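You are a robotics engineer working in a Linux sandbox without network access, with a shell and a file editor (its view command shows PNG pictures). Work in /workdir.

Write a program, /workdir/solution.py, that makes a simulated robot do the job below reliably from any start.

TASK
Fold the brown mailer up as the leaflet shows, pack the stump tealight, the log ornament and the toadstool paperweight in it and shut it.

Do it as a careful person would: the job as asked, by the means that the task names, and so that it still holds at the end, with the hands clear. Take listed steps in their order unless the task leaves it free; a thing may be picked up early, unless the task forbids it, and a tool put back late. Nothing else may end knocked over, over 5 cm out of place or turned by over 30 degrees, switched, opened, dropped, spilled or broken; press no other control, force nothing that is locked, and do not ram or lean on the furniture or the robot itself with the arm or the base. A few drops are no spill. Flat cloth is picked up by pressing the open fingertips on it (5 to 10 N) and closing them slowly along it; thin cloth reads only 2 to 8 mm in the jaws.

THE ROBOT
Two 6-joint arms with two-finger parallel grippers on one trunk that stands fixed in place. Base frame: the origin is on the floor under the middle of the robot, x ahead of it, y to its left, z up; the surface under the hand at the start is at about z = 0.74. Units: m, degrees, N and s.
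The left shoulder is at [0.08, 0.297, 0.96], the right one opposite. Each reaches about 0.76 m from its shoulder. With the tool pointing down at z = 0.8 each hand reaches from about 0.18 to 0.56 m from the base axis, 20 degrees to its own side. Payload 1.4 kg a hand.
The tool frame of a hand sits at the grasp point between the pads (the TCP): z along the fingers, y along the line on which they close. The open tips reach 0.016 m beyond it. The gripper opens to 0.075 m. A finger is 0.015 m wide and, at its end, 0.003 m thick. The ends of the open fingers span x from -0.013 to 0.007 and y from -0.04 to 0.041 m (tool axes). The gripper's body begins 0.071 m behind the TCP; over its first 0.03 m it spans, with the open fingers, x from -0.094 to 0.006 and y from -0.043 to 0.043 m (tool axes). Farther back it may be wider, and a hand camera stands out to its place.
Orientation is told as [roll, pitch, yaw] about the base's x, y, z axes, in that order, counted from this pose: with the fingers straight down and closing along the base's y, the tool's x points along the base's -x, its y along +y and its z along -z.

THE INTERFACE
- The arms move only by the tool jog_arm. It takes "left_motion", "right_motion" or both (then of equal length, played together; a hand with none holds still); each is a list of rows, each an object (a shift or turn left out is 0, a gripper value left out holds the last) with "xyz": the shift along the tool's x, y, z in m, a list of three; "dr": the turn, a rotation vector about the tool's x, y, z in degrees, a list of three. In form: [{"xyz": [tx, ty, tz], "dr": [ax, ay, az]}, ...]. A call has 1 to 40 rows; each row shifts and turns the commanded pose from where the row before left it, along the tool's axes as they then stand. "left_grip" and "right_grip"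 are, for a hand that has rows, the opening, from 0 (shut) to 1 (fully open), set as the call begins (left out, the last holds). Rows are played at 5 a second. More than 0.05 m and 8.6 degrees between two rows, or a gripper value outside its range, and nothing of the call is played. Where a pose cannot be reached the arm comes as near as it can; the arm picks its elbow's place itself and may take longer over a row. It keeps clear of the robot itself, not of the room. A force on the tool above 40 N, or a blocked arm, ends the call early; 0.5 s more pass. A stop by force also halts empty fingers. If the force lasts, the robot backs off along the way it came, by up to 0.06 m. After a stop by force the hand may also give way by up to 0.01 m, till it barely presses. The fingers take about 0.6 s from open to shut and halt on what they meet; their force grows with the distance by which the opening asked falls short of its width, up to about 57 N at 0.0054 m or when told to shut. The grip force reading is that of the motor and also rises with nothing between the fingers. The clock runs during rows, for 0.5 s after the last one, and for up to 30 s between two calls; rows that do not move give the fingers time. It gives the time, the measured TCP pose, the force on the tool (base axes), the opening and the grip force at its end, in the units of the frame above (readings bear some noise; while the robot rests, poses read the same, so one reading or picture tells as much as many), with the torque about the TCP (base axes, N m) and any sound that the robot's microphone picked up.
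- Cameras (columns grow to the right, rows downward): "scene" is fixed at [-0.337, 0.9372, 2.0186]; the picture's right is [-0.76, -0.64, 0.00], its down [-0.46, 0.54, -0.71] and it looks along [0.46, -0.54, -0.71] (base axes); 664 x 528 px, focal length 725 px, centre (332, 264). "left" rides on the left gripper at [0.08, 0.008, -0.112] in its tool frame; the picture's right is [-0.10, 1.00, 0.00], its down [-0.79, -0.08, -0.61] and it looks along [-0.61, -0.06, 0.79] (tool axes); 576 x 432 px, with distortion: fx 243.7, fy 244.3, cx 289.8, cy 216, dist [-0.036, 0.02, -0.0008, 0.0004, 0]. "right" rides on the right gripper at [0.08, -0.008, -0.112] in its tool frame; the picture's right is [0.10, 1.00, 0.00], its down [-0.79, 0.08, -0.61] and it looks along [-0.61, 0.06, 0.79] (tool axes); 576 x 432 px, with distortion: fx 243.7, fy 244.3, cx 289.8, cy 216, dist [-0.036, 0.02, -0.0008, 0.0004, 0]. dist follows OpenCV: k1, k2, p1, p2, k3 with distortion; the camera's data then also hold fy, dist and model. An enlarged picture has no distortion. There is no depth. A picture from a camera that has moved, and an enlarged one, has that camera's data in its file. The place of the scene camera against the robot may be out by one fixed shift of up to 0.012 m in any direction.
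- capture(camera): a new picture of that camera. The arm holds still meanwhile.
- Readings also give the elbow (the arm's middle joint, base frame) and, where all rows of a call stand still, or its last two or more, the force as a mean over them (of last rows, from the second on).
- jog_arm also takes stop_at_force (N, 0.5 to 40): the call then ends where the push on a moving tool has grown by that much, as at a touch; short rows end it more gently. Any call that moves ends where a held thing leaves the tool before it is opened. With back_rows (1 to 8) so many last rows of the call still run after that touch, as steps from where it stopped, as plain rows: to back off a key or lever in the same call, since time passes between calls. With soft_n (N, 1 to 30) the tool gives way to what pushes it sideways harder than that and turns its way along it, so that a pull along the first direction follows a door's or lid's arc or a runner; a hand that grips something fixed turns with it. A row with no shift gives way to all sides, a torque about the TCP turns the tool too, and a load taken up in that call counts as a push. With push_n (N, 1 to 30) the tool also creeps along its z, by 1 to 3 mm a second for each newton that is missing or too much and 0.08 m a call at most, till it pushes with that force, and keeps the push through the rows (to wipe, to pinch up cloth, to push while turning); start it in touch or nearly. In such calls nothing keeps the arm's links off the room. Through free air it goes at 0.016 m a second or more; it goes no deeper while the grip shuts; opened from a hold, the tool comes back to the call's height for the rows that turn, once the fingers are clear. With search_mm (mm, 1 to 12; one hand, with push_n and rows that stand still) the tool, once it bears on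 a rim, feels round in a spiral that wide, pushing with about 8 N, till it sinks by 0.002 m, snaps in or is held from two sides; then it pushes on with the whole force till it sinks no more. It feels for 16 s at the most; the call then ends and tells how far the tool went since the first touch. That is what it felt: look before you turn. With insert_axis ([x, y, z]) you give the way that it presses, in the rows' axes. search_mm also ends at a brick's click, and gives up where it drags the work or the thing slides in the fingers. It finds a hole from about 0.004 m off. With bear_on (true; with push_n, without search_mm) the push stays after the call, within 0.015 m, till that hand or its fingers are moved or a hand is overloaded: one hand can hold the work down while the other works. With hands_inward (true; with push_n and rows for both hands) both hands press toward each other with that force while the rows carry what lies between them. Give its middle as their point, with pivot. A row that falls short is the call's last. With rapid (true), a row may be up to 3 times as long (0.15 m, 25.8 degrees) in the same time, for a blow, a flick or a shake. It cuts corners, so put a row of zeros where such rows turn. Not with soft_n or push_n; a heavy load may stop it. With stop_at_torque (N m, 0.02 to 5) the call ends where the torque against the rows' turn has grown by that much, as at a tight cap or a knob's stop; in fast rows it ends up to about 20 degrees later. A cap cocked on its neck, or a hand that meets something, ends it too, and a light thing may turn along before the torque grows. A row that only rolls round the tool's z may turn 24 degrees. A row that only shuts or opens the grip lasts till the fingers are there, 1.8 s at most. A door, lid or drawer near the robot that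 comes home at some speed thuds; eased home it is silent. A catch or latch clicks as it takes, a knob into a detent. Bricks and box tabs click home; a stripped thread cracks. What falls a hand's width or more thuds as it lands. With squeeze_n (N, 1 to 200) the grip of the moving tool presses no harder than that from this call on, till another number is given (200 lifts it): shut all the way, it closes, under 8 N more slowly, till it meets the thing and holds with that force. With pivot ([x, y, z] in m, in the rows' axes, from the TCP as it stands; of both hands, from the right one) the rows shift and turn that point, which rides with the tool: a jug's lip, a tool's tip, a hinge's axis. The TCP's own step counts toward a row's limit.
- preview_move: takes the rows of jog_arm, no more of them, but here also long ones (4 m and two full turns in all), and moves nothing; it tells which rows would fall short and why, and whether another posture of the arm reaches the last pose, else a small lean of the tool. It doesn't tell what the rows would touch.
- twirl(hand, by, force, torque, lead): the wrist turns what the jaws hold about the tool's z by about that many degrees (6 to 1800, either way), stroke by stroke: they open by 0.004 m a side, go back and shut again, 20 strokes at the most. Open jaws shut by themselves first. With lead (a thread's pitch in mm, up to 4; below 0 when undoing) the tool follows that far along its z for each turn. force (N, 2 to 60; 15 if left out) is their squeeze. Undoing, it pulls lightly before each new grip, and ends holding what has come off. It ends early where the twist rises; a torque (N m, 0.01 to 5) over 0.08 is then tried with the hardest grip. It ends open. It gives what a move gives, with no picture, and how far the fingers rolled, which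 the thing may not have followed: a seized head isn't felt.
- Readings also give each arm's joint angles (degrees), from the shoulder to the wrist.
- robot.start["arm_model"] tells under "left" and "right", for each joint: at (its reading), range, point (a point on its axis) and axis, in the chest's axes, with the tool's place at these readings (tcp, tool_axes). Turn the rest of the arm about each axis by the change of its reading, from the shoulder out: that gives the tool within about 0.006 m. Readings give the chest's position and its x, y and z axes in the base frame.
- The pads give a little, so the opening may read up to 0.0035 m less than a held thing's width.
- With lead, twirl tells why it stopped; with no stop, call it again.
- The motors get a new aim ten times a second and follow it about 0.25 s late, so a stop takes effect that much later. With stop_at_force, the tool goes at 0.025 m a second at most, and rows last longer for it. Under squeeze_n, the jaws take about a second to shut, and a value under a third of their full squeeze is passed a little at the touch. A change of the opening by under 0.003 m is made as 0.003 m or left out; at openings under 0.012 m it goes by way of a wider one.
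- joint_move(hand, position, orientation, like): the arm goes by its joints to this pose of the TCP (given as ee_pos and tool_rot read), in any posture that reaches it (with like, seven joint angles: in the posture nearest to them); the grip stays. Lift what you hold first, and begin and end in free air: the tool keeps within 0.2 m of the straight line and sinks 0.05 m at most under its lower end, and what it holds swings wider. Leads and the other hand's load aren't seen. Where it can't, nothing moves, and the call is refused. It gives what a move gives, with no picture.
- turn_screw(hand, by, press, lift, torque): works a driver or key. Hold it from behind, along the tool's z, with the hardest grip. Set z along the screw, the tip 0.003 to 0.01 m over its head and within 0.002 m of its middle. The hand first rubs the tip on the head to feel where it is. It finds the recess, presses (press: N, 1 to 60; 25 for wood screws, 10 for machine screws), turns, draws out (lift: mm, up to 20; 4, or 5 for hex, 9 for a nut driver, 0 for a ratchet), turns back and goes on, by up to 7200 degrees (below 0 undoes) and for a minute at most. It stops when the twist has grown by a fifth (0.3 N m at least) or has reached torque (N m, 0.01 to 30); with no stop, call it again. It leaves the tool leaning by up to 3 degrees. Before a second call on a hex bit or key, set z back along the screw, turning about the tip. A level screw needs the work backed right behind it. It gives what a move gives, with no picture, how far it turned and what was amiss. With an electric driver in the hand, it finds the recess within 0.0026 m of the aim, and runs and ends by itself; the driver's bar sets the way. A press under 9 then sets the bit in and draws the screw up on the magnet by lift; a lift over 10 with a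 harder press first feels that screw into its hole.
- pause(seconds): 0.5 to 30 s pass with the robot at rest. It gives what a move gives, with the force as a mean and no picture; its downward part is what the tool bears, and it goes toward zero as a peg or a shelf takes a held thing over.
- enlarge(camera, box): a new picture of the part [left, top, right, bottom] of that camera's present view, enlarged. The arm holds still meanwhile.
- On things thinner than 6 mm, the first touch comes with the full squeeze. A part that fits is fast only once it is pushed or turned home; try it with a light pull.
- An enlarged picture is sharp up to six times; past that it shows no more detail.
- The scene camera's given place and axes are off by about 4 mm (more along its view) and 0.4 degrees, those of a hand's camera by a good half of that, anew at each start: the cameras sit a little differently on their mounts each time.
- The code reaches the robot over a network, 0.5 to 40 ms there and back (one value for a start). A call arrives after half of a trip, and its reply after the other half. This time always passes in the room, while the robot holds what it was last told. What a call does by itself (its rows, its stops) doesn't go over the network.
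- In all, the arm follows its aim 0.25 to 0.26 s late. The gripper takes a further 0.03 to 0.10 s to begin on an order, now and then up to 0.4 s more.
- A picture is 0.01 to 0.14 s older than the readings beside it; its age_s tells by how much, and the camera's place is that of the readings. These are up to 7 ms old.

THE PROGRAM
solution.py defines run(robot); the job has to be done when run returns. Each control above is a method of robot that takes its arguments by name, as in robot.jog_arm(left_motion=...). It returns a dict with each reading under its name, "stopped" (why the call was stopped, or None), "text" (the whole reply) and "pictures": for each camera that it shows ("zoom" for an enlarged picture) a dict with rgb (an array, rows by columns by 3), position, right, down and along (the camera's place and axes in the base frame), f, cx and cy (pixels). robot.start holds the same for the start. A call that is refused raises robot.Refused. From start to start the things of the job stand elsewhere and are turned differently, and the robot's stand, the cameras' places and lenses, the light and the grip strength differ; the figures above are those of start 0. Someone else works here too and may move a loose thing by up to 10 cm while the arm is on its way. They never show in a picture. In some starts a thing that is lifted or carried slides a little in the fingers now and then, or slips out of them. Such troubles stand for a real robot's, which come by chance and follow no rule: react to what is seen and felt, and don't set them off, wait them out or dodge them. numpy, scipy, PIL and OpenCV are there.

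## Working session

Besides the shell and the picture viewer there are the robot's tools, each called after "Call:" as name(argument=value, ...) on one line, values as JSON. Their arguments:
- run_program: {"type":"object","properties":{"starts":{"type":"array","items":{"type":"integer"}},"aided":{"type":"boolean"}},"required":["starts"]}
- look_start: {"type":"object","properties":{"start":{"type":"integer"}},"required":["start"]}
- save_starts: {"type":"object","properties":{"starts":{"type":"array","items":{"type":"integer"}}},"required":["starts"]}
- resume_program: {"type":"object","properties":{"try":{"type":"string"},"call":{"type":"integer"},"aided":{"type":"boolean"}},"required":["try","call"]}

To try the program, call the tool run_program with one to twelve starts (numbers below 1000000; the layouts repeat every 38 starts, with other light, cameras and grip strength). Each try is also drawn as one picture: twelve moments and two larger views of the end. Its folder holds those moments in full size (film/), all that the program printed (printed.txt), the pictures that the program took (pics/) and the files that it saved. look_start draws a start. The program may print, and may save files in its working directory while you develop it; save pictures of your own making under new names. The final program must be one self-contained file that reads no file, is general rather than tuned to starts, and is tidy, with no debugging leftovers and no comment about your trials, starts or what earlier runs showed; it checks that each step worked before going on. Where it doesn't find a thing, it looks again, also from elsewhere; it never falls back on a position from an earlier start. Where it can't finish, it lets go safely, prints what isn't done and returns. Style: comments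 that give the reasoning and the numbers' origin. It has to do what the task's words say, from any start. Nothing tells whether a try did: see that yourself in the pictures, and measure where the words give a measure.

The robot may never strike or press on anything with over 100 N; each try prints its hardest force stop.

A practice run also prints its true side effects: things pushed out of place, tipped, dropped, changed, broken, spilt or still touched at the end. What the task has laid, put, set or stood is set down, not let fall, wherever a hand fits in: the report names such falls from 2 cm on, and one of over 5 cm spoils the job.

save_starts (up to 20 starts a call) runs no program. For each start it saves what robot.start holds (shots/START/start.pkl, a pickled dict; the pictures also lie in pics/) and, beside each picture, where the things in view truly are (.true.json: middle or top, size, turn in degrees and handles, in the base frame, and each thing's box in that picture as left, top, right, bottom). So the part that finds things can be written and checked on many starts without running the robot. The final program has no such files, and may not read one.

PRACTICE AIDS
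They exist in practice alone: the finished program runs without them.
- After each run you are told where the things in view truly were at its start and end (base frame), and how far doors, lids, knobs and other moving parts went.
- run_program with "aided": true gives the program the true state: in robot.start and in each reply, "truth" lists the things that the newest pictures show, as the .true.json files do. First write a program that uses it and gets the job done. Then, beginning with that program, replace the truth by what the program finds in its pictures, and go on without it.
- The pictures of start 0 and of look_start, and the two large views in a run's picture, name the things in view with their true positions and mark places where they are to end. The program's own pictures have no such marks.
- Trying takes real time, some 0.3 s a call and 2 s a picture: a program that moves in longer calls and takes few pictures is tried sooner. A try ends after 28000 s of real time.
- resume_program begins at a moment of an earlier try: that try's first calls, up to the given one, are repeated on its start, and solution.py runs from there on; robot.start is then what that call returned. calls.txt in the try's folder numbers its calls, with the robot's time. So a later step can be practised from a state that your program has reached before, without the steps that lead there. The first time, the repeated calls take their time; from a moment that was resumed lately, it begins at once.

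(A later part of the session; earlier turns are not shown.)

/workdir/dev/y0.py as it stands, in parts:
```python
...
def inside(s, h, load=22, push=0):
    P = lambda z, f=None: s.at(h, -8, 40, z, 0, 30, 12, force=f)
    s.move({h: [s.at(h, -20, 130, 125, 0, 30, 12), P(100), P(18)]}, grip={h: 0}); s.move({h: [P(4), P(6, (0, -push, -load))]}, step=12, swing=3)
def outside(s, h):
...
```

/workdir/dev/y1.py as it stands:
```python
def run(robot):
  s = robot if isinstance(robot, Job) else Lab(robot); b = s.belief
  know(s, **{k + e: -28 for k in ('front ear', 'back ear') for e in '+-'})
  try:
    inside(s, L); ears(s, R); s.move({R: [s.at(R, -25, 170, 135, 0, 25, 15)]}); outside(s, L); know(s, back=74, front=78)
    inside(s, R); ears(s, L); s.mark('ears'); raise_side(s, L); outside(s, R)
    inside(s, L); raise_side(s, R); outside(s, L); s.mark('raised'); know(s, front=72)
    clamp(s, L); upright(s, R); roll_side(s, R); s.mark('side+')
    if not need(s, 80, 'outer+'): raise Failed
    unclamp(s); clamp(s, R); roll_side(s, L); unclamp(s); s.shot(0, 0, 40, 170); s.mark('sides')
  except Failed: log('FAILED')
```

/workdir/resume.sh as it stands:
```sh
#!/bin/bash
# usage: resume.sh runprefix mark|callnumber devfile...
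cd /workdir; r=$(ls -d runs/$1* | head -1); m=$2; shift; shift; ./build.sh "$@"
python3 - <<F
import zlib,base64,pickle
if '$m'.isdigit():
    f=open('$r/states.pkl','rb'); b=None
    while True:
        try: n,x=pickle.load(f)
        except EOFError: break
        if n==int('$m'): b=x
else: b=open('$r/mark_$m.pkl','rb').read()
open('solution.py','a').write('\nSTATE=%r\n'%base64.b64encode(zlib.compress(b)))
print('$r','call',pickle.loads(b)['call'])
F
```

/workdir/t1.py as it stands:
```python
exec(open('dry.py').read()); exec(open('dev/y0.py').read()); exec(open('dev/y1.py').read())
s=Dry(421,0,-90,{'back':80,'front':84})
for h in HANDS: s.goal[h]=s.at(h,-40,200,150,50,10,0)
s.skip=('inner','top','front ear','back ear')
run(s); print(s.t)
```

```bash
cd /workdir && cat src/c_vision.py
```

```text
# -------------------------------------------------------------------- pictures

class View:
    """One picture with its camera's data."""

    def __init__(self, name, picture, reply):
        self.name, self.rgb = name, picture['rgb']
        self.height, self.width = self.rgb.shape[:2]
        self.focal = np.array([picture['f'], picture.get('fy', picture['f'])])
        self.centre = np.array([picture['cx'], picture['cy']])
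        self.distortion = picture.get('dist', (0, 0, 0, 0))
        self.position = np.array(picture['position']) * 1000
        U, _, V = np.linalg.svd(np.stack([picture['right'], picture['down'], picture['along']], 1))
        self.axes = U @ V
        # Card is brown. Red less blue is linear in the light, so it places an edge without bias;
        # their ratio ignores shadows, so it tells regions apart.
        colour = self.rgb.astype(np.float32)
        self.warmth = colour[..., 0] - colour[..., 2]
        smooth = cv2.GaussianBlur(colour, (0, 0), 1.5) + 4
        self.hue = np.log(smooth[..., 0] / smooth[..., 2])
        self.hidden = np.zeros((self.height, self.width), np.uint8)
        if name != 'scene':
            self.tool = p, R = tool_reading(reply, name)
            for piece in fingers(reply[name + '_width'] * 1000):
                self.hide(piece @ R.T + p, self.position, self.axes, 4)

    def pixels(self, local):
        """Pixels of points given in the camera's axes."""
        depth = np.maximum(local[..., 2], 10)
        x, y = local[..., 0] / depth, local[..., 1] / depth
        k1, k2, p1, p2 = self.distortion[:4]
        r2 = np.minimum(x * x + y * y, 4)
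        gain = 1 + k1 * r2 + k2 * r2 * r2
        bent = [x * gain + 2 * p1 * x * y + p2 * (r2 + 2 * x * x), y * gain + p1 * (r2 + 2 * y * y) + 2 * p2 * x * y]
        return np.stack(bent, -1) * self.focal + self.centre

    def hide(self, piece, c, R, margin):
        """Mark the pixels that a convex piece covers, widened by a margin in mm."""
        local = (piece - c) @ R
        if local[:, 2].max() > 10:
            hull = cv2.convexHull(self.pixels(local).clip(-9000, 9000).astype(np.int32))
            cv2.fillConvexPoly(self.hidden, hull, 1)
            cv2.polylines(self.hidden, [hull], True, 1, 1 + int(2 * margin * self.focal[0] / max(local[:, 2].max(), 100)))

    def shows(self, uv):
        """Which pixels lie in the picture and are not covered by the robot."""
        inside = (uv > 3).all(-1) & (uv[..., 0] < self.width - 4) & (uv[..., 1] < self.height - 4)
        return inside & (self.lookup(self.hidden, uv) == 0)

    def lookup(self, image, uv):
        return image[(uv[..., 1] + .5).astype(int).clip(0, self.height - 1),
                     (uv[..., 0] + .5).astype(int).clip(0, self.width - 1)]


def card_hits(placed, c, points, skip):
    """Along the rays from c through the points (at 1), the nearest hit on a panel other than skip."""
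    nearest = np.full(len(points), np.inf)
    for name, (R, t, _) in placed.items():
        eye, rays = (c - t) @ R, (points - c) @ R
        with np.errstate(divide='ignore', invalid='ignore'):
            reach = -eye[2] / rays[:, 2]
        outline = PANELS[name][3]
        spot = eye[:2] + np.nan_to_num(reach, posinf=0, neginf=0)[:, None] * rays[:, :2]
        hit = (reach > 0) & (skip != name) & (spot > outline.min(0)).all(1) & (spot < outline.max(0)).all(1)
        hit[hit] = within(outline, spot[hit])
        nearest[hit] = np.minimum(nearest[hit], reach[hit])
    return nearest


class Outline:
    """The mailer's edges as a view should show them, given the terms x."""

    def __init__(self, belief, view, x):
        c, axes, camera_twists = belief.camera(view, x)
        placed = belief.panels(x)
        points, normals, tangents, names = [], [], [], []
        for name, (R, t, _) in placed.items():
            p, n = EDGES[name]
            facing = UP * np.sign((c - t) @ R[:, 2])        # take the rim of the face that is seen
            points.append((p + facing * CARD / 2) @ R.T + t)
            normals.append(n @ R.T)
            tangents.append(np.cross(n, UP) @ R.T)
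            names += [name] * len(p)
        points, normals, tangents = map(np.concatenate, (points, normals, tangents))
        names = np.array(names)
        local = (points - c) @ axes
        uv = view.pixels(local)
        seen = view.shows(uv) & (local[:, 2] > 20)
        behind = np.full(len(points), np.inf)
        behind[seen] = card_hits(placed, c, points[seen] + 1.5 * normals[seen], names[seen])
        gap = (behind - 1) * np.linalg.norm(local, axis=1)
        seen &= gap > -1
        points, normals, tangents, local = points[seen], normals[seen], tangents[seen], local[seen]
        self.uv, self.names = uv[seen], names[seen]
        self.on_card = np.isfinite(behind[seen])
        self.along = unit(view.pixels(local + tangents @ axes) - self.uv)
        self.out = self.along @ [[0, -1], [1, 0]]
        self.out *= np.sign(((view.pixels(local + normals @ axes) - self.uv) * self.out).sum(1))[:, None]
        # Where the dark cut face is turned to the camera, the picture darkens outward whatever lies behind.
        self.either_way = self.on_card & ((unit(c - points) * normals).sum(1) < .25)
        # Pixels by which each point moves for a unit of each term.
        self.shift = np.zeros((len(points), 2, len(x)))
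        for k in (0, 1):
            slope = np.stack([view.pixels(local + .5 * a)[:, k] - view.pixels(local - .5 * a)[:, k] for a in axes], 1)
            wrench = np.c_[np.cross(points, slope), slope]
            for name, (*_, twists) in placed.items():
                mine = self.names == name
                self.shift[mine, k] = wrench[mine] @ (twists - camera_twists).T
        self.slope = np.einsum('ik,ikn->in', self.out, self.shift)

    def spread(self, P):
        """How far the edges may lie from their expected place, in pixels."""
        return np.sqrt(((self.slope @ P) * self.slope).sum(1))

    def search(self, view, reach):
        """Offsets of the edges found across the outline within reach pixels, and their weights."""
        image = cv2.GaussianBlur(view.warmth, (0, 0), max(.7, reach / 10))
        steps = np.arange(-reach, reach + .1, .5)
        spots = self.uv[:, None] + self.out[:, None] * steps[None, :, None]
        profile = sum(map_coordinates(image, (spots + k * self.along[:, None]).T[::-1], order=1, mode='nearest').T
                      for k in (-1.5, 0, 1.5))
        drop = -gaussian_filter1d(profile, 1.2, axis=1, order=1)
        drop[self.either_way] = abs(drop[self.either_way])
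        rows = np.arange(len(drop))
        best = np.argmax(drop * np.exp(-.5 * (steps / reach) ** 2), 1).clip(1, len(steps) - 2)
        before, peak, after = (drop[rows, best + k] for k in (-1, 0, 1))
        offset = steps[best] + .5 * np.clip(.5 * (before - after) / np.minimum(before - 2 * peak + after, -1e-6), -1, 1)
        strong = max(np.percentile(peak, 70), 1e-3) * np.where(self.on_card, .4, .8)
        return offset, np.clip(peak / strong, 0, 1) ** 2


def lock_on(belief, view, x, rng):
    """Find the outline roughly: try guesses drawn from the belief and narrow down on the best."""
    P = belief.P
    for _ in range(8):
        outline = Outline(belief, view, x)
        free = np.flatnonzero(~outline.on_card)[::2]
        if len(free) < 15:
            break
        band = np.percentile(outline.spread(P), 70)
        if band < 2:
            break
        values, vectors = np.linalg.eigh(P)
        guesses = rng.standard_normal((1200, len(x))) @ (vectors * np.sqrt(values.clip(0))).T
        guesses[0] = 0
        uv = outline.uv[free] + (guesses @ outline.shift[free].reshape(-1, len(x)).T).reshape(len(guesses), -1, 2)
        step = outline.out[free] * np.clip(band / 2, 3, 14)
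        contrast = view.lookup(view.hue, uv - step) - view.lookup(view.hue, uv + step)
        score = (np.clip(contrast / .6, -1, 1) * view.shows(uv)).sum(1)
        best = guesses[np.argsort(-score)[:40]]
        # Keep only what moves the outline, so that unseen terms stay at their means.
        J = outline.slope[free]
        gain = np.linalg.solve(np.linalg.inv(belief.P) + J.T @ J / len(free) * 25, J.T @ J / len(free) * 25)
        x = belief.x + gain @ (x + best[:10].mean(0) - belief.x)
        P = .6 * np.cov(best.T) + .12 * P
    return x


def fit_outline(belief, view, x, reaches):
    """Iterated Kalman update on the outline's edges. Returns the terms, their covariance, the
    outline and for each of its points how well the picture bears it out (0 to 1)."""
    prior = np.linalg.inv(belief.P)
    for reach in reaches:
        outline = Outline(belief, view, x)
        if len(outline.uv) < 20:
            return None
        offset, strength = outline.search(view, reach)
        J, step = outline.slope, np.zeros(len(x))
        tolerance = max(.7, reach / 5)
        for _ in range(6):
            support = strength / (1 + ((offset - J @ step) / (1.5 * tolerance)) ** 2) ** 2
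            weight = support / (1.2 * tolerance) ** 2
            information = prior + J.T @ (J * weight[:, None])
            step = np.linalg.solve(information, J.T @ (weight * offset) + prior @ (belief.x - x))
        x = x + step
    return x, np.linalg.inv(information), outline, support


def table_map(belief, view, image, grid, z=TABLE):
    """An image as it falls on a level plane, sampled at the grid's (x, y), and where it is seen."""
    c, R, _ = belief.camera(view, belief.x)
    local = (np.dstack([grid, np.full(grid.shape[:2], z)]) - c) @ R
    uv = view.pixels(local).astype(np.float32)
    return cv2.remap(image, uv[..., 0], uv[..., 1], cv2.INTER_LINEAR), view.shows(uv) & (local[..., 2] > 20)


def find_blank(belief, view):
    """The flat blank's (x, y, yaw) and the share of its outline that the view bears out."""
    cell, half = 4., 72
    grid = np.stack(np.meshgrid(np.arange(-100, 960, cell), np.arange(-640, 680, cell), indexing='ij'), -1)
    hue, seen = table_map(belief, view, view.hue, grid, TABLE + CARD)
    points, normals = (np.concatenate([edges[k] for edges in EDGES.values()])[:, :2] for k in (0, 1))
    free = ~np.any([within(panel[3], points + 8 * normals) for panel in PANELS.values()], 0)
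    points, normals = points[free][::2], normals[free][::2]
    # Contrast across the outline for 24 directions, so that trying a place is a sum of shifted maps.
    contrast = []
    for direction in range(0, 360, 15):
        dx, dy = round(2 * cos(direction)), round(2 * sin(direction))
        inner, outer = (np.roll(hue, (s * dx, s * dy), (0, 1)) for s in (1, -1))
        contrast.append(np.clip((inner - outer) / .6, -1, 1) * seen)
    rows, columns = hue.shape[0] - 2 * half, hue.shape[1] - 2 * half
    best = (-1, None)
    for yaw in range(-180, 180, 3):
        R = rz(yaw)[:2, :2]
        corners = np.round(points @ R.T / cell).astype(int) + half
        turned = normals @ R.T
        directions = np.round(np.degrees(np.arctan2(turned[:, 1], turned[:, 0])) / 15).astype(int) % 24
        score = sum(contrast[d][i:i + rows, j:j + columns] for (i, j), d in zip(corners.clip(0, 2 * half), directions))
        i, j = np.unravel_index(score.argmax(), score.shape)
        best = max(best, (score[i, j] / len(points), (*grid[i + half, j + half], yaw)))
    return best[1], best[0]
```

```bash
cd /workdir && cat src/d_motion.py src/e_job.py dry.py
```

```text
# ---------------------------------------------------------------------- motion

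class Failed(Exception):
    """A step that could not be done."""


# Degrees by which each joint gives way to 1 N m, servo and structure together.
GIVE = np.array([.7, .75, .7, 4.3, 4.5, 5.5])
# Points of the hand in the tool frame. The tips touch a surface about 2 mm before their nominal 16.
TIP = np.array([0., 0., 18.])


def pressing(hand, pose, point, force):
    """The command under which the soft arm stands at pose while this point of the tool exerts force."""
    p, R = pose
    solution = joints(hand, p, R)
    if solution is None:
        return pose
    contact = p + R @ point
    for give, pivot, axis in list(zip(GIVE, *solution[1:]))[::-1]:
        Q = turn(axis * give * (axis @ cross(contact - pivot, force)) / 1000)
        p, R = pivot + Q @ (p - pivot), Q @ R
    return p, R


class Rig:
    """The robot, commanded in true poses."""

    def __init__(self, robot):
        self.robot, self.reply = robot, robot.start
        self.belief = Belief()
        self.scene0 = robot.start.get('pictures', {}).get('scene')
        self.rng = np.random.default_rng(0)
        self.command = {hand: tool_reading(self.reply, hand) for hand in HANDS}    # the robot keeps this between calls
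        self.goal = {hand: self.pose(hand) for hand in HANDS}
        self.trim = {hand: np.zeros(3) for hand in HANDS}

    def pose(self, hand):
        return self.belief.true_pose(hand, *tool_reading(self.reply, hand))

    def force(self, hand):
        return np.array(self.reply.get(hand + '_mean force', self.reply[hand + '_contact_force']))

    def opening(self, hand):
        return self.reply[hand + '_width'] * 1000

    def move(self, paths, step=40, swing=8, grip=None, rest=0, **options):
        """Take the hands through their lists of poses, in step with each other. step and swing are the
        mm and degrees of a row, which lasts 0.2 s; grip gives openings in mm. False if it was stopped."""
        grip = grip or {}
        hands = [hand for hand in HANDS if hand in paths or hand in grip]
        dense = {hand: [self.goal[hand]] for hand in hands}
        for k in range(max([len(path) for path in paths.values()], default=0)):
            legs = {hand: (dense[hand][-1], paths[hand][k] if k < len(paths.get(hand, ())) else dense[hand][-1])
                    for hand in hands}
            count = max(max(np.linalg.norm(b[0] - a[0]) / step, np.linalg.norm(turn_vector(a[1].T @ b[1])) / swing)
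                        for a, b in legs.values())
            count = max(1, int(np.ceil(count - .01)))
            for hand, (a, b) in legs.items():
                dense[hand] += [blend(a, b, (i + 1) / count) for i in range(count)]
        rows = {}
        for hand in hands:
            rows[hand] = self.rows(hand, dense[hand], hand in paths) + [{'xyz': [0, 0, 0]}] * rest
            rows[hand] = rows[hand] or [{'xyz': [0, 0, 0]}]
        for first in range(0, len(rows[hands[0]]), 40):
            call = {hand + '_motion': rows[hand][first:first + 40] for hand in hands}
            call.update({hand + '_grip': width / 75 for hand, width in grip.items()})
            self.reply = self.robot.jog_arm(**call, **options)
            if self.reply['stopped'] or 'out of reach' in self.reply['text']:
                for hand in hands:
                    self.resync(hand)
                return False
        return True

    def rows(self, hand, poses, moving):
        """Rows through the poses after the first. What the belief has changed since the last call,
        and with it the reading that belongs to the first pose, is spread over them."""
        if not moving:
            return [{'xyz': [0, 0, 0]}] * (len(poses) - 1)
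        readings = [self.belief.read_pose(hand, p + self.trim[hand], R) for p, R in poses]
        p, R = self.command[hand]
        shift, twist = p - readings[0][0], turn_vector(R @ readings[0][1].T)
        rows = []
        for k, (q, Q) in enumerate(readings[1:], 1):
            left = max(0, 1 - k / min(len(poses) - 1, 6))
            q, Q = q + left * shift, turn(left * twist) @ Q
            move, spin = R.T @ (q - p), turn_vector(R.T @ Q)
            # A row may not exceed 50 mm or 8.6 degrees; what is cut off goes into the next.
            move, spin = move * min(1, 49 / (np.linalg.norm(move) + 1e-9)), spin * min(1, 8.55 / (np.linalg.norm(spin) + 1e-9))
            rows.append({'xyz': (move / 1000).tolist(), 'dr': spin.tolist()})
            p, R = p + R @ move, R @ turn(spin)
        self.command[hand], self.goal[hand] = (p, R), poses[-1]
        return rows

    def resync(self, hand):
        """After a stop, or a row that fell short, the robot's commanded pose is where the hand stands."""
        self.command[hand], self.goal[hand] = tool_reading(self.reply, hand), self.pose(hand)
        self.trim[hand] = np.zeros(3)

    def settle(self, hands, tolerance=1.):
        """Joint friction leaves a hand up to 4 mm off; in free air, aim that much farther."""
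        for _ in range(3):
            miss = {hand: self.goal[hand][0] - self.pose(hand)[0] for hand in hands}
            off = [hand for hand in hands if np.linalg.norm(miss[hand]) > tolerance]
            if not off:
                return
            self.move({hand: [(self.goal[hand][0], self.goal[hand][1])] for hand in off})
            for hand in off:
                self.trim[hand] = (self.trim[hand] + self.goal[hand][0] - self.pose(hand)[0]).clip(-6, 6)
            self.move({hand: [self.goal[hand]] for hand in off})

    def look(self, camera, box=None):
        if box is None:
            picture = self.robot.capture(camera=camera)['pictures'][camera]
        else:
            picture = self.robot.enlarge(camera=camera, box=box)['pictures']['zoom']
        return View(camera, picture, self.reply)

    def scene_box(self, centre, radius):
        """The part of the scene picture that holds a ball around centre."""
        view = View('scene', self.scene0, self.reply)
        c, R, _ = self.belief.camera(view, self.belief.x)
        local = (centre - c) @ R
        half = np.minimum(view.focal[0] * radius / local[2] * np.array([view.width / view.height, 1]), view.centre)
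        middle = np.clip(view.pixels(local), half, 2 * view.centre - half)
        return [int(k) for k in (*(middle - half), *(middle + half))]

    def observe(self, view, jitter=1., need=.45):
        """Update the belief from a view, if that bears out enough of the outline. Returns that share."""
        belief = self.belief
        belief.reset(belief.at['jitter'], 0, jitter * np.array([.3, .3, .3, .07, .07, .07]) * (.2 if view.name == 'scene' else 1))
        x = lock_on(belief, view, belief.x.copy(), self.rng)
        fit = fit_outline(belief, view, x, (10, 7, 5, 4, 3, 3))
        if fit is None:
            return 0
        x, P, outline, support = fit
        share = np.mean(support > .2)
        self.last_fit = outline, support, belief.x.copy(), x
        if share >= need:
            belief.x, belief.P = x, P
        return share

    def place(self, point, R=None):
        """A point, or a pose, of the mailer's frame in the base frame."""
        M, origin = self.belief.frame()
        point = M @ np.asarray(point, float) + origin
        return point if R is None else (point, M @ R)

    def bench(self):
        """The mailer's frame, turned by quarters to lie nearest to the base frame."""
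        M, origin = self.belief.frame()
        return M @ rz(-90 * round(self.belief.x[self.belief.at['mailer']][2] / 90)), origin

    def at(self, hand, ahead, out, z, yaw=0, lean=0, roll=0, tip=TIP, force=None):
        """A pose at the mailer, told alike for both hands: ahead is away from the robot and out toward
        the hand's own side. yaw turns the fins inward, roll swings the tips inward. tip is the point of
        the tool that goes to the place, its y outward; force (ahead, out, up) is what it exerts there."""
        W, origin = self.bench()
        mirror = np.array([1, SIDE[hand], 1])
        R = W @ attitude(-SIDE[hand] * yaw, lean, -SIDE[hand] * roll)
        pose = origin + W @ (mirror * (ahead, out, z)) - R @ (mirror * tip), R
        return pose if force is None else pressing(hand, pose, mirror * tip, W @ (mirror * force))

    def spot(self, hand, tip=TIP):
        """Where a point of the tool is, as (ahead, out, z)."""
        (W, origin), (p, R) = self.bench(), self.pose(hand)
        mirror = np.array([1, SIDE[hand], 1])
        return mirror * (W.T @ (p + R @ (mirror * tip) - origin))


# --------------------------------------------------------------------- the job

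PAD = np.array([0, 12.5, 17.5])
OTHER = {'left': 'right', 'right': 'left'}


def lifted(pose, height):
    return pose[0] + height * UP, pose[1]


class Job(Rig):
    edge = 200.
    lane = 0

    def stand_by(self, *hands, height=170, out=230):
        """Up, then aside, with the camera on the mailer."""
        self.move({hand: [lifted(self.goal[hand], max(0, TABLE + 110 - self.goal[hand][0][2])),
                          self.at(hand, -30, out, height, 60, 0, 0)] for hand in hands})

    # ---------------------------------------------------------- moving the blank

    def route(self, start, target):
        """Places (x, y, yaw) from start to target, 20 mm or 6 degrees apart."""
        count = int(max(np.linalg.norm(target[:2] - start[:2]) / 20, abs(target[2] - start[2]) / 6)) + 1
        return np.linspace(start, target, count + 1)

    def drag_paths(self, route):
        """For each hand the path of a spot on the card, such that both can follow the route farthest."""
        spots = np.array([(u, v, CARD) for u in (-60, 0, 60) for v in (-85, 0, 85, 165, 240)]
                         + [(s * u, v, CARD) for s in (1, -1) for u, v in ((122, 0), (188, 0), (112, 82), (112, -82))], float)
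        paths = np.array([[rz(yaw) @ spot + (x, y, TABLE) for x, y, yaw in route] for spot in spots])
        room = {hand: np.array([[min(joint_margin(hand, *self.dragging(hand, p)), p[0] - max(self.edge + 25, 240)) for p in path]
                                for path in paths]) for hand in HANDS}
        best = (0, None)
        for i, left in enumerate(paths):
            for j, right in enumerate(paths):
                slack = np.min([room['left'][i], room['right'][j], left[:, 1] - right[:, 1] - 70], 0)
                count = np.argmin(np.r_[slack > 5, False])
                apart = np.linalg.norm(spots[i] - spots[j])
                if count and apart > 160:
                    score = count + min(slack[:count].min(), 30) / 60 + min(apart, 280) / 600
                    if score > best[0]:
                        best = score, {'left': left[:count], 'right': right[:count]}
        return best[1]

    @staticmethod
    def dragging(hand, point, force=np.zeros(3)):
        R = attitude(0, 15, -25 * SIDE[hand])
        return pressing(hand, (point - R @ TIP, R), TIP, force)

    def slide_blank(self, target):
        """Pressed fingertips grip the card better than the table does, so it follows them."""
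        belief = self.belief
        for _ in range(5):
            place = belief.x[belief.at['mailer']]
            if np.linalg.norm(target[:2] - place[:2]) < 15 and abs(target[2] - place[2]) < 5:
                return
            route = self.route(place, target)
            paths = self.drag_paths(route)

            def both(index, heights, load=0):
                return {hand: [self.dragging(hand, path[index] + z * UP, -load * UP) for z in heights] for hand, path in paths.items()}
            self.move(both(0, (70, 14)), grip={hand: 0 for hand in HANDS})
            self.move(both(0, (2,)), step=6)
            self.move(both(0, (2,), 3), step=6)
            self.move({hand: [self.dragging(hand, p, 3 * (.6 * unit(p - before) - UP)) for before, p in zip(path, path[1:])]
                       for hand, path in paths.items()}, step=20, rest=1)
            self.move(both(-1, (8, 90)))
            belief.reset(belief.at['mailer'], route[len(paths['left']) - 1], [15, 15, 8])
            self.stand_by(*HANDS)
            self.observe(self.look('scene', self.scene_box(self.place((0, 70, 0)), 230)))
            for hand in HANDS:
                self.observe(self.look(hand))

    # ------------------------------------------------------------------ folding

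    def anchor(self, hand, out, opening=60, lean=30, ahead=0, load=15, push=0):
        """Press two open fingertips on the card, the hand leaning away from the other one."""
        self.move({hand: [self.at(hand, ahead, out, 90, 90, lean), self.at(hand, ahead, out, 14, 90, lean)]}, grip={hand: opening})
        self.move({hand: [self.at(hand, ahead, out, 3, 90, lean), self.at(hand, ahead, out, 5, 90, lean, force=(0, -push, -load))]}, step=7, swing=3)

    def unanchor(self, hand, out, lean=30, ahead=0):
        self.move({hand: [self.at(hand, ahead, out, 12, 90, lean), self.at(hand, ahead, out + 25, 90, 90, lean)]})

    def pad(self, hand, out, z, roll, force=None):
        """The pose that puts the inner corner of the outer fingertip, open by 25 mm, at (out, z)."""
        return self.at(hand, self.lane, out, z, 0, 0, roll, PAD, force and (0, *force))

    def pick_edge(self, hand, edge, length):
        """Raise a flap that lies flat. The rubber pad is pushed against its cut edge and takes it up by friction."""
        self.move({hand: [self.pad(hand, edge + 20, 60, 20), self.pad(hand, edge + 7, 12, 20)]}, grip={hand: 25})
        self.move({hand: [self.pad(hand, edge + 7, 1, 20, (0, -2))]}, step=5)
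        self.move({hand: [self.pad(hand, edge, 1, 20, (-push, -down)) for push, down in ((3, 4), (6, 4), (7, 3), (7, 2), (7, 1))]}, step=8)
        self.move({hand: [self.pad(hand, edge - length * (1 - cos(a)), 1 + length * sin(a), 20 + .5 * a, (-push, 0))
                          for a, push in ((0, 7), (2, 7), (4, 7), (7, 7), (11, 6), (16, 6), (22, 5), (28, 4), (35, 4))]}, step=10)

    def on_panel(self, hand, crease, angle, radius, roll, force=0):
        """The pad's corner on the outer face of a panel that stands at angle on the crease."""
        return self.pad(hand, crease + radius * cos(angle) + 1.5 * sin(angle), 1.5 + radius * sin(angle) - 1.5 * cos(angle),
                        roll, (-force * sin(angle), force * cos(angle)))
"""Dry run: an exact robot; reports joint margins and clearances of every move. usage: from dry import *; s=dry(x,y,yaw,angles)"""
import sys,glob,builtins
exec(open('/workdir/col.py').read().split("if __name__")[0])
for f in sorted(glob.glob('/workdir/src/*.py'))[1:]: exec(open(f).read())
exec(open('/workdir/dev/x0.py').read().replace("_log = open('log.txt', 'w')","_log = sys.stdout"))
def panel_pieces(b):
    out={}
    for n,(R,t,_) in b.panels(b.x).items():
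        o=PANELS[n][3]; out[n]=(np.c_[o,np.zeros(len(o))]@R.T+t,1.5)
    return out
class Dry(Job):
    quiet=False; worst=None; skip=()
    def __init__(s,x,y,yaw,angles={}):
        s.belief=b=Belief(); b.x[:]=0; b.x[b.at['mailer']]=x,y,yaw; s.set(angles)
        s.goal={h:(np.array([300,400*SIDE[h],950.]),attitude(0)) for h in HANDS}; s.w={h:0 for h in HANDS}; s.t=0; s.n=0; s.trim={h:np.zeros(3) for h in HANDS}
        s.reply={'time':0,'stopped':None,'text':''}; s.robot=s
    def set(s,angles):
        for k,v in angles.items(): s.belief.x[s.belief.index(k)]=v
    def pose(s,h): return s.goal[h]
    def opening(s,h): return s.w[h] or 2
    def force(s,h): return np.zeros(3)
    def look(s,*a): pass
    shot=mark=say=observe=scene_box=look
    def pause(s,**k): pass
    def move(s,paths,step=40,swing=8,grip=None,rest=0,**o):
        s.w.update(grip or {}); rep={}; s.t+=.7+.2*rest
        def note(k,v,what):
            if k not in rep or v<rep[k][0]: rep[k]=(v,what)
        P=panel_pieces(s.belief); P={k:v for k,v in P.items() if not k.startswith(s.skip or '#')}
        for k in range(max([len(p) for p in paths.values()],default=0)):
            legs={h:(s.goal[h],paths[h][k] if k<len(paths.get(h,())) else s.goal[h]) for h in HANDS}
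            s.t+=.2*max(1,np.ceil(max(max(np.linalg.norm(b[0]-a[0])/step,np.linalg.norm(turn_vector(a[1].T@b[1]))/swing) for a,b in legs.values())-.01))
            n=int(max(max(np.linalg.norm(b[0]-a[0])/25,np.linalg.norm(turn_vector(a[1].T@b[1]))/10) for a,b in legs.values()))+1
            for i in range(n):
                A={}
                for h,(a,b) in legs.items():
                    p,R=blend(a,b,(i+1)/n); J=joints(h,p,R); tag='%s%d'%(h[0],k)
                    if J is None: note('joint',-99,tag); continue
                    A[h]=arm_pieces(h,p,R,s.w[h])
                    if h not in paths: continue
                    m=np.minimum(J[0]-JOINT_RANGE[:,0],JOINT_RANGE[:,1]-J[0]); note('joint',m.min(),tag+' J%d'%(m.argmin()+1))
                    d,pa,pb=nearest(A[h],P,skip=('tip+','tip-')); note('card',d,'%s %s/%s'%(tag,pa,pb))
                    for nm,(v,r) in A[h].items():
                        if nm in('upper','fore'): continue
                        if not nm.startswith('tip'): note('table',v[:,2].min()-r-TABLE,tag+' '+nm)
                        near=v[abs(v[:,1])<330]
                        if len(near): note('x',near[:,0].min()-r,tag+' '+nm)
                if len(A)==2:
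                    d,pa,pb=nearest(A['left'],A['right']); note('arms',d,'%d %s/%s'%(k,pa,pb))
            for h in HANDS: s.goal[h]=legs[h][1]
        lim=dict(joint=8,card=8,table=22,x=205,arms=45); f=sys._getframe(1)
        bad=['%s %.0f (%s)'%(k,v,w) for k,(v,w) in rep.items() if v<lim[k]]
        if bad and not s.quiet: builtins.print('%s:%d'%(f.f_code.co_name,f.f_lineno),'; '.join(bad))
        s.rep=rep
        return True
# commands under load lie beyond the true pose; the dry run checks the true poses
pressing=lambda hand,pose,point,force: pose
```

```bash
cd /workdir && sed -i 's/s.move({h: \[s.at(h, -20, 130, 125, 0, 30, 12), P(100), P(18)\]}/s.move({h: [s.at(h, -15, 150, 150, 5, 25, 12), P(110), P(18)]}/' dev/y0.py && python3 t1.py && ./resume.sh 031_start22 p2 y0 y1
```

```text
inside:147 card 6 (l0 plate/front)
ear:82 x 180 (r0 cam)
ear:84 card 3 (r4 root-/front)
ear:82 x 179 (l0 cam)
ear:84 card 6 (l4 root+/front)
roll_side:129 arms 41 (6 root+/root+)
roll_side:129 arms 41 (6 root-/root-)
181.1999999999997
runs/031_start22 call 107
```

Call:
resume_program(try="031_start22", call=107, aided=true)

```text
start 22: the program ran to its end; ended at 265 s after 45 calls; force stops 0; side effects: mailer is still touched; picture: runs/043_start22/film.png
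truly, at the start (base frame, m): brown mailer middle [0.407, 0.004, 0.741], turned -101.0 degrees; stump tealight middle [0.324, 0.222, 0.75], turned 47.0 degrees; brown mailer inside top [0.411, 0.003, 0.743], turned -101.0 degrees; log ornament middle [0.447, 0.277, 0.75], turned -112.0 degrees; toadstool paperweight middle [0.598, -0.297, 0.75], turned -25.0 degrees; brown mailer left front ear middle [0.348, 0.131, 0.741], turned to -0.0 degrees (shut 90.0, open 0.0); brown mailer right front ear middle [0.304, -0.092, 0.741], turned to -0.0 degrees (shut 90.0, open 0.0); brown mailer front wall middle [0.325, 0.02, 0.741], turned to 0.0 degrees (shut 90.0, open 0.0); brown mailer left outer wall middle [0.43, 0.125, 0.741], turned to -0.0 degrees (shut 90.0, open 0.0); brown mailer left wall top middle [0.437, 0.157, 0.741], turned to 0.0 degrees (shut 90.0, open 0.0); brown mailer left inner wall middle [0.443, 0.189, 0.741], turned to 0.0 degrees (shut 90.0, open 0.0); brown mailer right outer wall middle [0.383, -0.117, 0.741], turned to -0.0 degrees (shut 90.0, open 0.0); brown mailer right wall top middle [0.377, -0.149, 0.741], turned to 0.0 degrees (shut 90.0, open 0.0); brown mailer right inner wall middle [0.371, -0.181, 0.741], turned to 0.0 degrees (shut 90.0, open 0.0); brown mailer left back ear middle [0.509, 0.1, 0.741], turned to 0.0 degrees (shut 90.0, open 0.0); brown mailer right back ear middle [0.466, -0.123, 0.741], turned to 0.0 degrees (shut 90.0, open 0.0)
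truly, at the end (base frame, m): brown mailer middle [0.411, -0.004, 0.741], turned -90.0 degrees; stump tealight middle [0.33, 0.395, 0.75], turned 48.0 degrees; brown mailer inside top [0.415, -0.004, 0.743], turned -90.0 degrees; log ornament middle [0.447, 0.277, 0.75], turned -112.0 degrees; toadstool paperweight middle [0.598, -0.297, 0.75], turned -25.0 degrees; brown mailer left front ear middle [0.369, 0.087, 0.776], turned to 89.1 degrees (shut 90.0, open 0.0); brown mailer front wall middle [0.346, -0.004, 0.769], turned to 68.2 degrees (shut 90.0, open 0.0); brown mailer left outer wall middle [0.412, 0.112, 0.761], turned to 40.4 degrees (shut 90.0, open 0.0); brown mailer left back ear middle [0.457, 0.09, 0.777], turned to 79.8 degrees (shut 90.0, open 0.0); brown mailer back wall middle [0.479, -0.004, 0.768], turned to 63.2 degrees (shut 90.0, open 0.0); brown mailer left wall top middle [0.412, 0.137, 0.782], turned to 6.8 degrees (shut 90.0, open 0.0); brown mailer right inner wall middle [0.41, -0.192, 0.742], turned to -0.2 degrees (shut 90.0, open 0.0); brown mailer left inner wall middle [0.412, 0.149, 0.812], turned to 23.6 degrees (shut 90.0, open 0.0); brown mailer right wall top middle [0.411, -0.16, 0.742], turned to -0.3 degrees (shut 90.0, open 0.0); brown mailer right front ear middle [0.368, -0.094, 0.776], turned to 88.9 degrees (shut 90.0, open 0.0); brown mailer right back ear middle [0.456, -0.095, 0.777], turned to 86.2 degrees (shut 90.0, open 0.0)
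truly, parts that move: brown mailer left front ear turns from 90 (shut) to 0 (open) degrees: -0 at the start, -29 to 172 on the way, 89.1 at the end; brown mailer right front ear turns from 90 (shut) to 0 (open) degrees: -0 at the start, -29 to 171.5 on the way, 88.9 at the end; brown mailer front wall turns from 90 (shut) to 0 (open) degrees: 0 at the start, 0 to 84.1 on the way, 68.2 at the end; brown mailer left outer wall turns from 90 (shut) to 0 (open) degrees: -0 at the start, -0 to 87.4 on the way, 40.4 at the end; brown mailer left wall top turns from 90 (shut) to 0 (open) degrees: 0 at the start, 0 to 19.5 on the way, 6.8 at the end; brown mailer left inner wall turns from 90 (shut) to 0 (open) degrees: 0 at the start, 0 to 52.7 on the way, 23.6 at the end; brown mailer right outer wall turns from 90 (shut) to 0 (open) degrees: -0 at the start, -0 to 0.6 on the way, 0.6 at the end; brown mailer right wall top turns from 90 (shut) to 0 (open) degrees: 0 at the start, -0.3 to 0 on the way, -0.3 at the end
```

```bash
cd /workdir && W=230 ./L 043 . | tail -42
```

```text
184s ear:113 R (15,141,80)>(17,139,79) F(-1,0,2) w0 | front:84 be+:86 fe-:-29 back:77 fe+:-29 be-:-27 (411,-4,-90,0)
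186s ear:114 R (-110,109,15)>(-111,110,17) F(3,-5,-5) w0 | fe+:-28 front:82 fe-:-29 back:77 be-:-27 (411,-4,-90,0)
189s ear:115 R (-17,97,29)>(-17,101,25) F(0,-1,0) w0 | fe+:77 front:84 be+:86 fe-:-29 back:77 be-:-27 (411,-4,-90,0)
191s ear:116 R (-58,52,17)>(-45,53,23) F(-3,-1,-1) w0 | fe+:172 front:78 fe-:-29 be+:86 back:77 be-:-27 (411,-4,-90,0)
195s ear:117 R (-16,141,82)>(-14,140,82) F(-1,-1,1) w0 | front:78 fe+:89 fe-:-29 back:77 be+:86 be-:-27 (411,-4,-90,0)
196s run:118 R (-25,170,135)>(-22,171,133) F(0,-1,2) w0 | front:78 fe-:-29 back:77 be-:-27 fe+:89 be+:86 (411,-4,-90,0)
198s outside:119 L (-8,40,10)>(-8,41,8) F(0,1,-1) w0 | front:78 fe-:-29 back:77 be-:-27 fe+:89 be+:86 (411,-4,-90,0)
200s outside:120 L (-25,170,135)>(-20,170,135) F(-2,1,1) w0 | fe+:89 fe-:-29 be+:86 (411,-4,-90,0)
202s inside:121 R (-8,40,18)>(-5,40,22) F(0,0,-1) w0 | fe+:89 front:78 be+:86 back:77 fe-:-29 (411,-4,-90,0)
205s inside:122 R (-94,105,-63)>(-12,45,0) F(4,-2,-25) w0 | fe+:89 front:78 be+:86 back:77 fe-:-29 (411,-4,-90,0)
208s ear:123 L (95,117,18)>(96,120,22) F(-3,-1,0) w0 | be-:-24 fe+:89 front:78 be+:86 back:77 (411,-4,-90,0)
211s ear:124 L (14,95,28)>(13,98,24) F(0,-2,2) w0 | be-:84 fe+:89 front:78 be+:86 fe-:-29 back:78 (411,-4,-90,0)
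213s ear:125 L (53,52,30)>(50,56,30) F(2,-1,-1) w0 | be-:157 fe+:89 front:78 back:63 be+:86 (411,-4,-90,0)
216s ear:126 L (17,141,83)>(17,142,82) F(-2,-1,0) w0 | fe+:89 front:78 be+:86 be-:80 back:63 fe-:-29 (411,-4,-90,0)
218s ear:127 L (-110,109,17)>(-112,111,19) F(3,-3,-3) w0 | fe-:-29 fe+:89 front:78 be+:86 back:63 (411,-4,-90,0)
221s ear:128 L (-17,97,27)>(-19,102,23) F(-1,-2,0) w0 | fe-:77 fe+:89 front:83 be-:80 be+:86 back:63 (411,-4,-90,0)
224s ear:129 L (-58,52,17)>(-48,55,22) F(-4,0,1) w0 | fe-:172 fe+:89 front:68 be+:86 back:63 be-:80 (411,-4,-90,0)
227s ear:130 L (-16,141,81)>(-17,142,79) F(-1,1,1) w0 | fe+:89 front:68 be+:86 fe-:89 back:63 be-:80 (411,-4,-90,0)
MARK ears 130
228s raise_side:131 L (0,225,110)>(-1,226,110) F(4,0,1) w0 | fe+:89 front:68 be+:86 back:63 fe-:89 be-:80 (411,-4,-90,0)
230s engage:132 L (0,212,16)>(2,214,17) F(0,1,-1) w25 | fe+:89 front:68 be+:86 back:63 be-:80 fe-:89 (411,-4,-90,0)
231s engage:133 L (-2,213,0)>(-1,215,7) F(-3,-2,-4) w25 | fe+:89 front:68 be+:86 back:63 be-:80 fe-:89 (411,-4,-90,0)
233s engage:134 L (-3,168,13)>(-1,202,7) F(0,-7,-1) w26 | fe+:89 front:68 be+:86 back:63 be-:80 fe-:89 (411,-4,-90,0)
235s raise_side:135 L (0,146,67)>(-1,163,64) F(0,-4,-3) w25 | inner-:53 fe+:89 front:68 top-:20 be+:86 back:63 be-:80 fe-:89 (411,-4,-90,0)
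237s raise_side:136 L (0,239,91)>(-1,239,86) F(0,1,0) w25 | fe+:89 front:68 be+:86 back:63 inner-:22 top-:5 fe-:89 be-:80 (411,-4,-90,0)
   need 18 {'top-': 4.7, 'inner-': 22.2} fe+:89 front:68 be+:86 back:63 inner-:22 top-:5 fe-:89 be-:80
239s raise_side:138 L (0,200,10)>(-1,202,8) F(2,0,0) w0 | inner-:22 fe+:89 top-:5 front:68 be+:86 back:63 fe-:89 be-:80 (411,-4,-90,0)
242s raise_side:139 L (-3,64,97)>(-1,68,99) F(0,-1,-1) w0 | inner-:37 top-:13 fe+:89 front:68 outer-:87 fe-:89 be+:86 be-:88 back:63 (411,-4,-90,0)
246s raise_side:140 L (-20,225,140)>(-21,226,136) F(0,0,0) w0 | fe+:89 front:68 be+:86 back:63 inner-:24 fe-:89 top-:7 be-:80 (411,-4,-90,0)
   need 30 {'outer-': None} fe+:89 front:68 be+:86 back:63 inner-:24 fe-:89 top-:7 be-:80
248s outside:142 R (-8,40,10)>(-5,40,8) F(0,-1,0) w0 | fe+:89 front:68 be+:86 back:63 inner-:24 fe-:89 top-:7 (411,-4,-90,0)
250s outside:143 R (-25,170,135)>(-21,170,135) F(-3,1,1) w0 | inner-:24 fe+:89 top-:7 be+:86 outer-:40 fe-:89 (411,-4,-90,0)
252s inside:144 L (-8,40,18)>(-7,39,19) F(0,-1,-2) w0 | fe-:89 front:68 outer-:40 be-:80 back:63 top-:7 inner-:24 fe+:89 be+:86 (411,-4,-90,0)
255s inside:145 L (-95,104,-63)>(-10,47,3) F(2,-3,-24) w0 | fe-:89 front:68 outer-:40 be-:80 back:63 top-:7 inner-:24 fe+:89 be+:86 (411,-4,-90,0)
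257s raise_side:146 R (0,225,110)>(0,225,111) F(4,0,-1) w0 | fe-:89 front:68 outer-:40 be-:80 back:63 top-:7 inner-:24 fe+:89 be+:86 (411,-4,-90,0)
258s engage:147 R (0,212,16)>(4,214,19) F(0,0,-1) w25 | fe-:89 front:68 outer-:40 be-:80 back:63 top-:7 inner-:24 fe+:89 (411,-4,-90,0)
259s engage:148 R (-2,213,0)>(1,215,6) F(2,-1,-5) w25 | fe-:89 front:68 outer-:40 be-:80 back:63 top-:7 inner-:24 fe+:89 (411,-4,-90,0)
261s engage:149 R (-3,169,14)>(1,200,7) F(0,-8,-1) w26 | fe-:89 front:68 outer-:40 be-:80 back:63 top-:7 inner-:24 fe+:89 (411,-4,-90,0)
263s raise_side:150 R (0,146,67)>(1,149,63) F(1,0,0) w25 | fe-:89 front:68 outer-:40 be-:80 fe+:89 be+:86 back:63 top-:7 (411,-4,-90,0)
265s raise_side:151 R (0,239,91)>(0,239,88) F(0,0,1) w25 | fe-:89 front:68 outer-:40 be-:80 back:63 top-:7 inner-:24 fe+:89 be+:86 (411,-4,-90,0)
   need 18 {'top+': -0.3, 'inner+': -0.2} fe-:89 front:68 outer-:40 be-:80 back:63 top-:7 inner-:24 fe+:89 be+:86
FAILED
```

```bash
cd /workdir && ls runs/043_start22/ runs/043_start22/pics runs/043_start22/film; cat mont.py; cat runs/043_start22/calls.txt | tail -22 | cut -c1-250
```

```text
runs/043_start22/:
calls.txt
film
film.png
log.txt
mark_ears.pkl
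pics
printed.txt
solution.py
states.pkl

runs/043_start22/film:
00_165s.png
01_175s.png
02_186s.png
03_186s.png
04_196s.png
05_208s.png
06_221s.png
07_233s.png
08_246s.png
09_246s.png
10_259s.png
11_265s.png

runs/043_start22/pics:
135_right.json
135_right.png
171_zoom.json
171_zoom.png
176_zoom.json
176_zoom.png
188_zoom.json
188_zoom.png
import sys,cv2,numpy as np,glob
# usage: mont.py run cols gain scale pics...
def mont(files,cols,gain=1,scale=1,out='v/a.png'):
    t=[]
    for f in files:
        im=cv2.imread(f); im=(255*np.clip(im/255.*gain,0,1)**0.8).astype(np.uint8)
        im=cv2.resize(im,(int(664*scale),int(528*scale)),interpolation=cv2.INTER_AREA)
        cv2.putText(im,f.split('/')[-1][:-4],(4,16),0,.5,(0,255,255),1); t.append(im)
    while len(t)%cols: t.append(t[0]*0)
    cv2.imwrite(out,np.vstack([np.hstack(t[k:k+cols]) for k in range(0,len(t),cols)]))
if __name__=='__main__':
    run=sorted(glob.glob('runs/*'))[-1] if sys.argv[1]=='last' else glob.glob('runs/'+sys.argv[1]+'*')[0]
    fs=[]
    for p in sys.argv[5:]: fs+=sorted(f for f in glob.glob(run+'/'+(p if '/' in p else 'pics/'+p)+'*.png') if '/000_' not in f or p.startswith('000'))
    mont(fs,int(sys.argv[2]),float(sys.argv[3]),float(sys.argv[4]))
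131 228.5 s jog_arm
132 229.7 s jog_arm
133 231.0 s jog_arm
134 233.2 s jog_arm
135 235.2 s jog_arm
136 237.1 s jog_arm
137 237.2 s enlarge
138 239.1 s jog_arm
139 242.3 s jog_arm
140 245.7 s jog_arm
141 245.7 s enlarge
142 247.7 s jog_arm
143 249.7 s jog_arm
144 252.0 s jog_arm
145 255.2 s jog_arm
146 256.6 s jog_arm
147 257.7 s jog_arm
148 259.1 s jog_arm
149 261.2 s jog_arm
150 263.2 s jog_arm
151 265.2 s jog_arm
152 265.2 s enlarge
```

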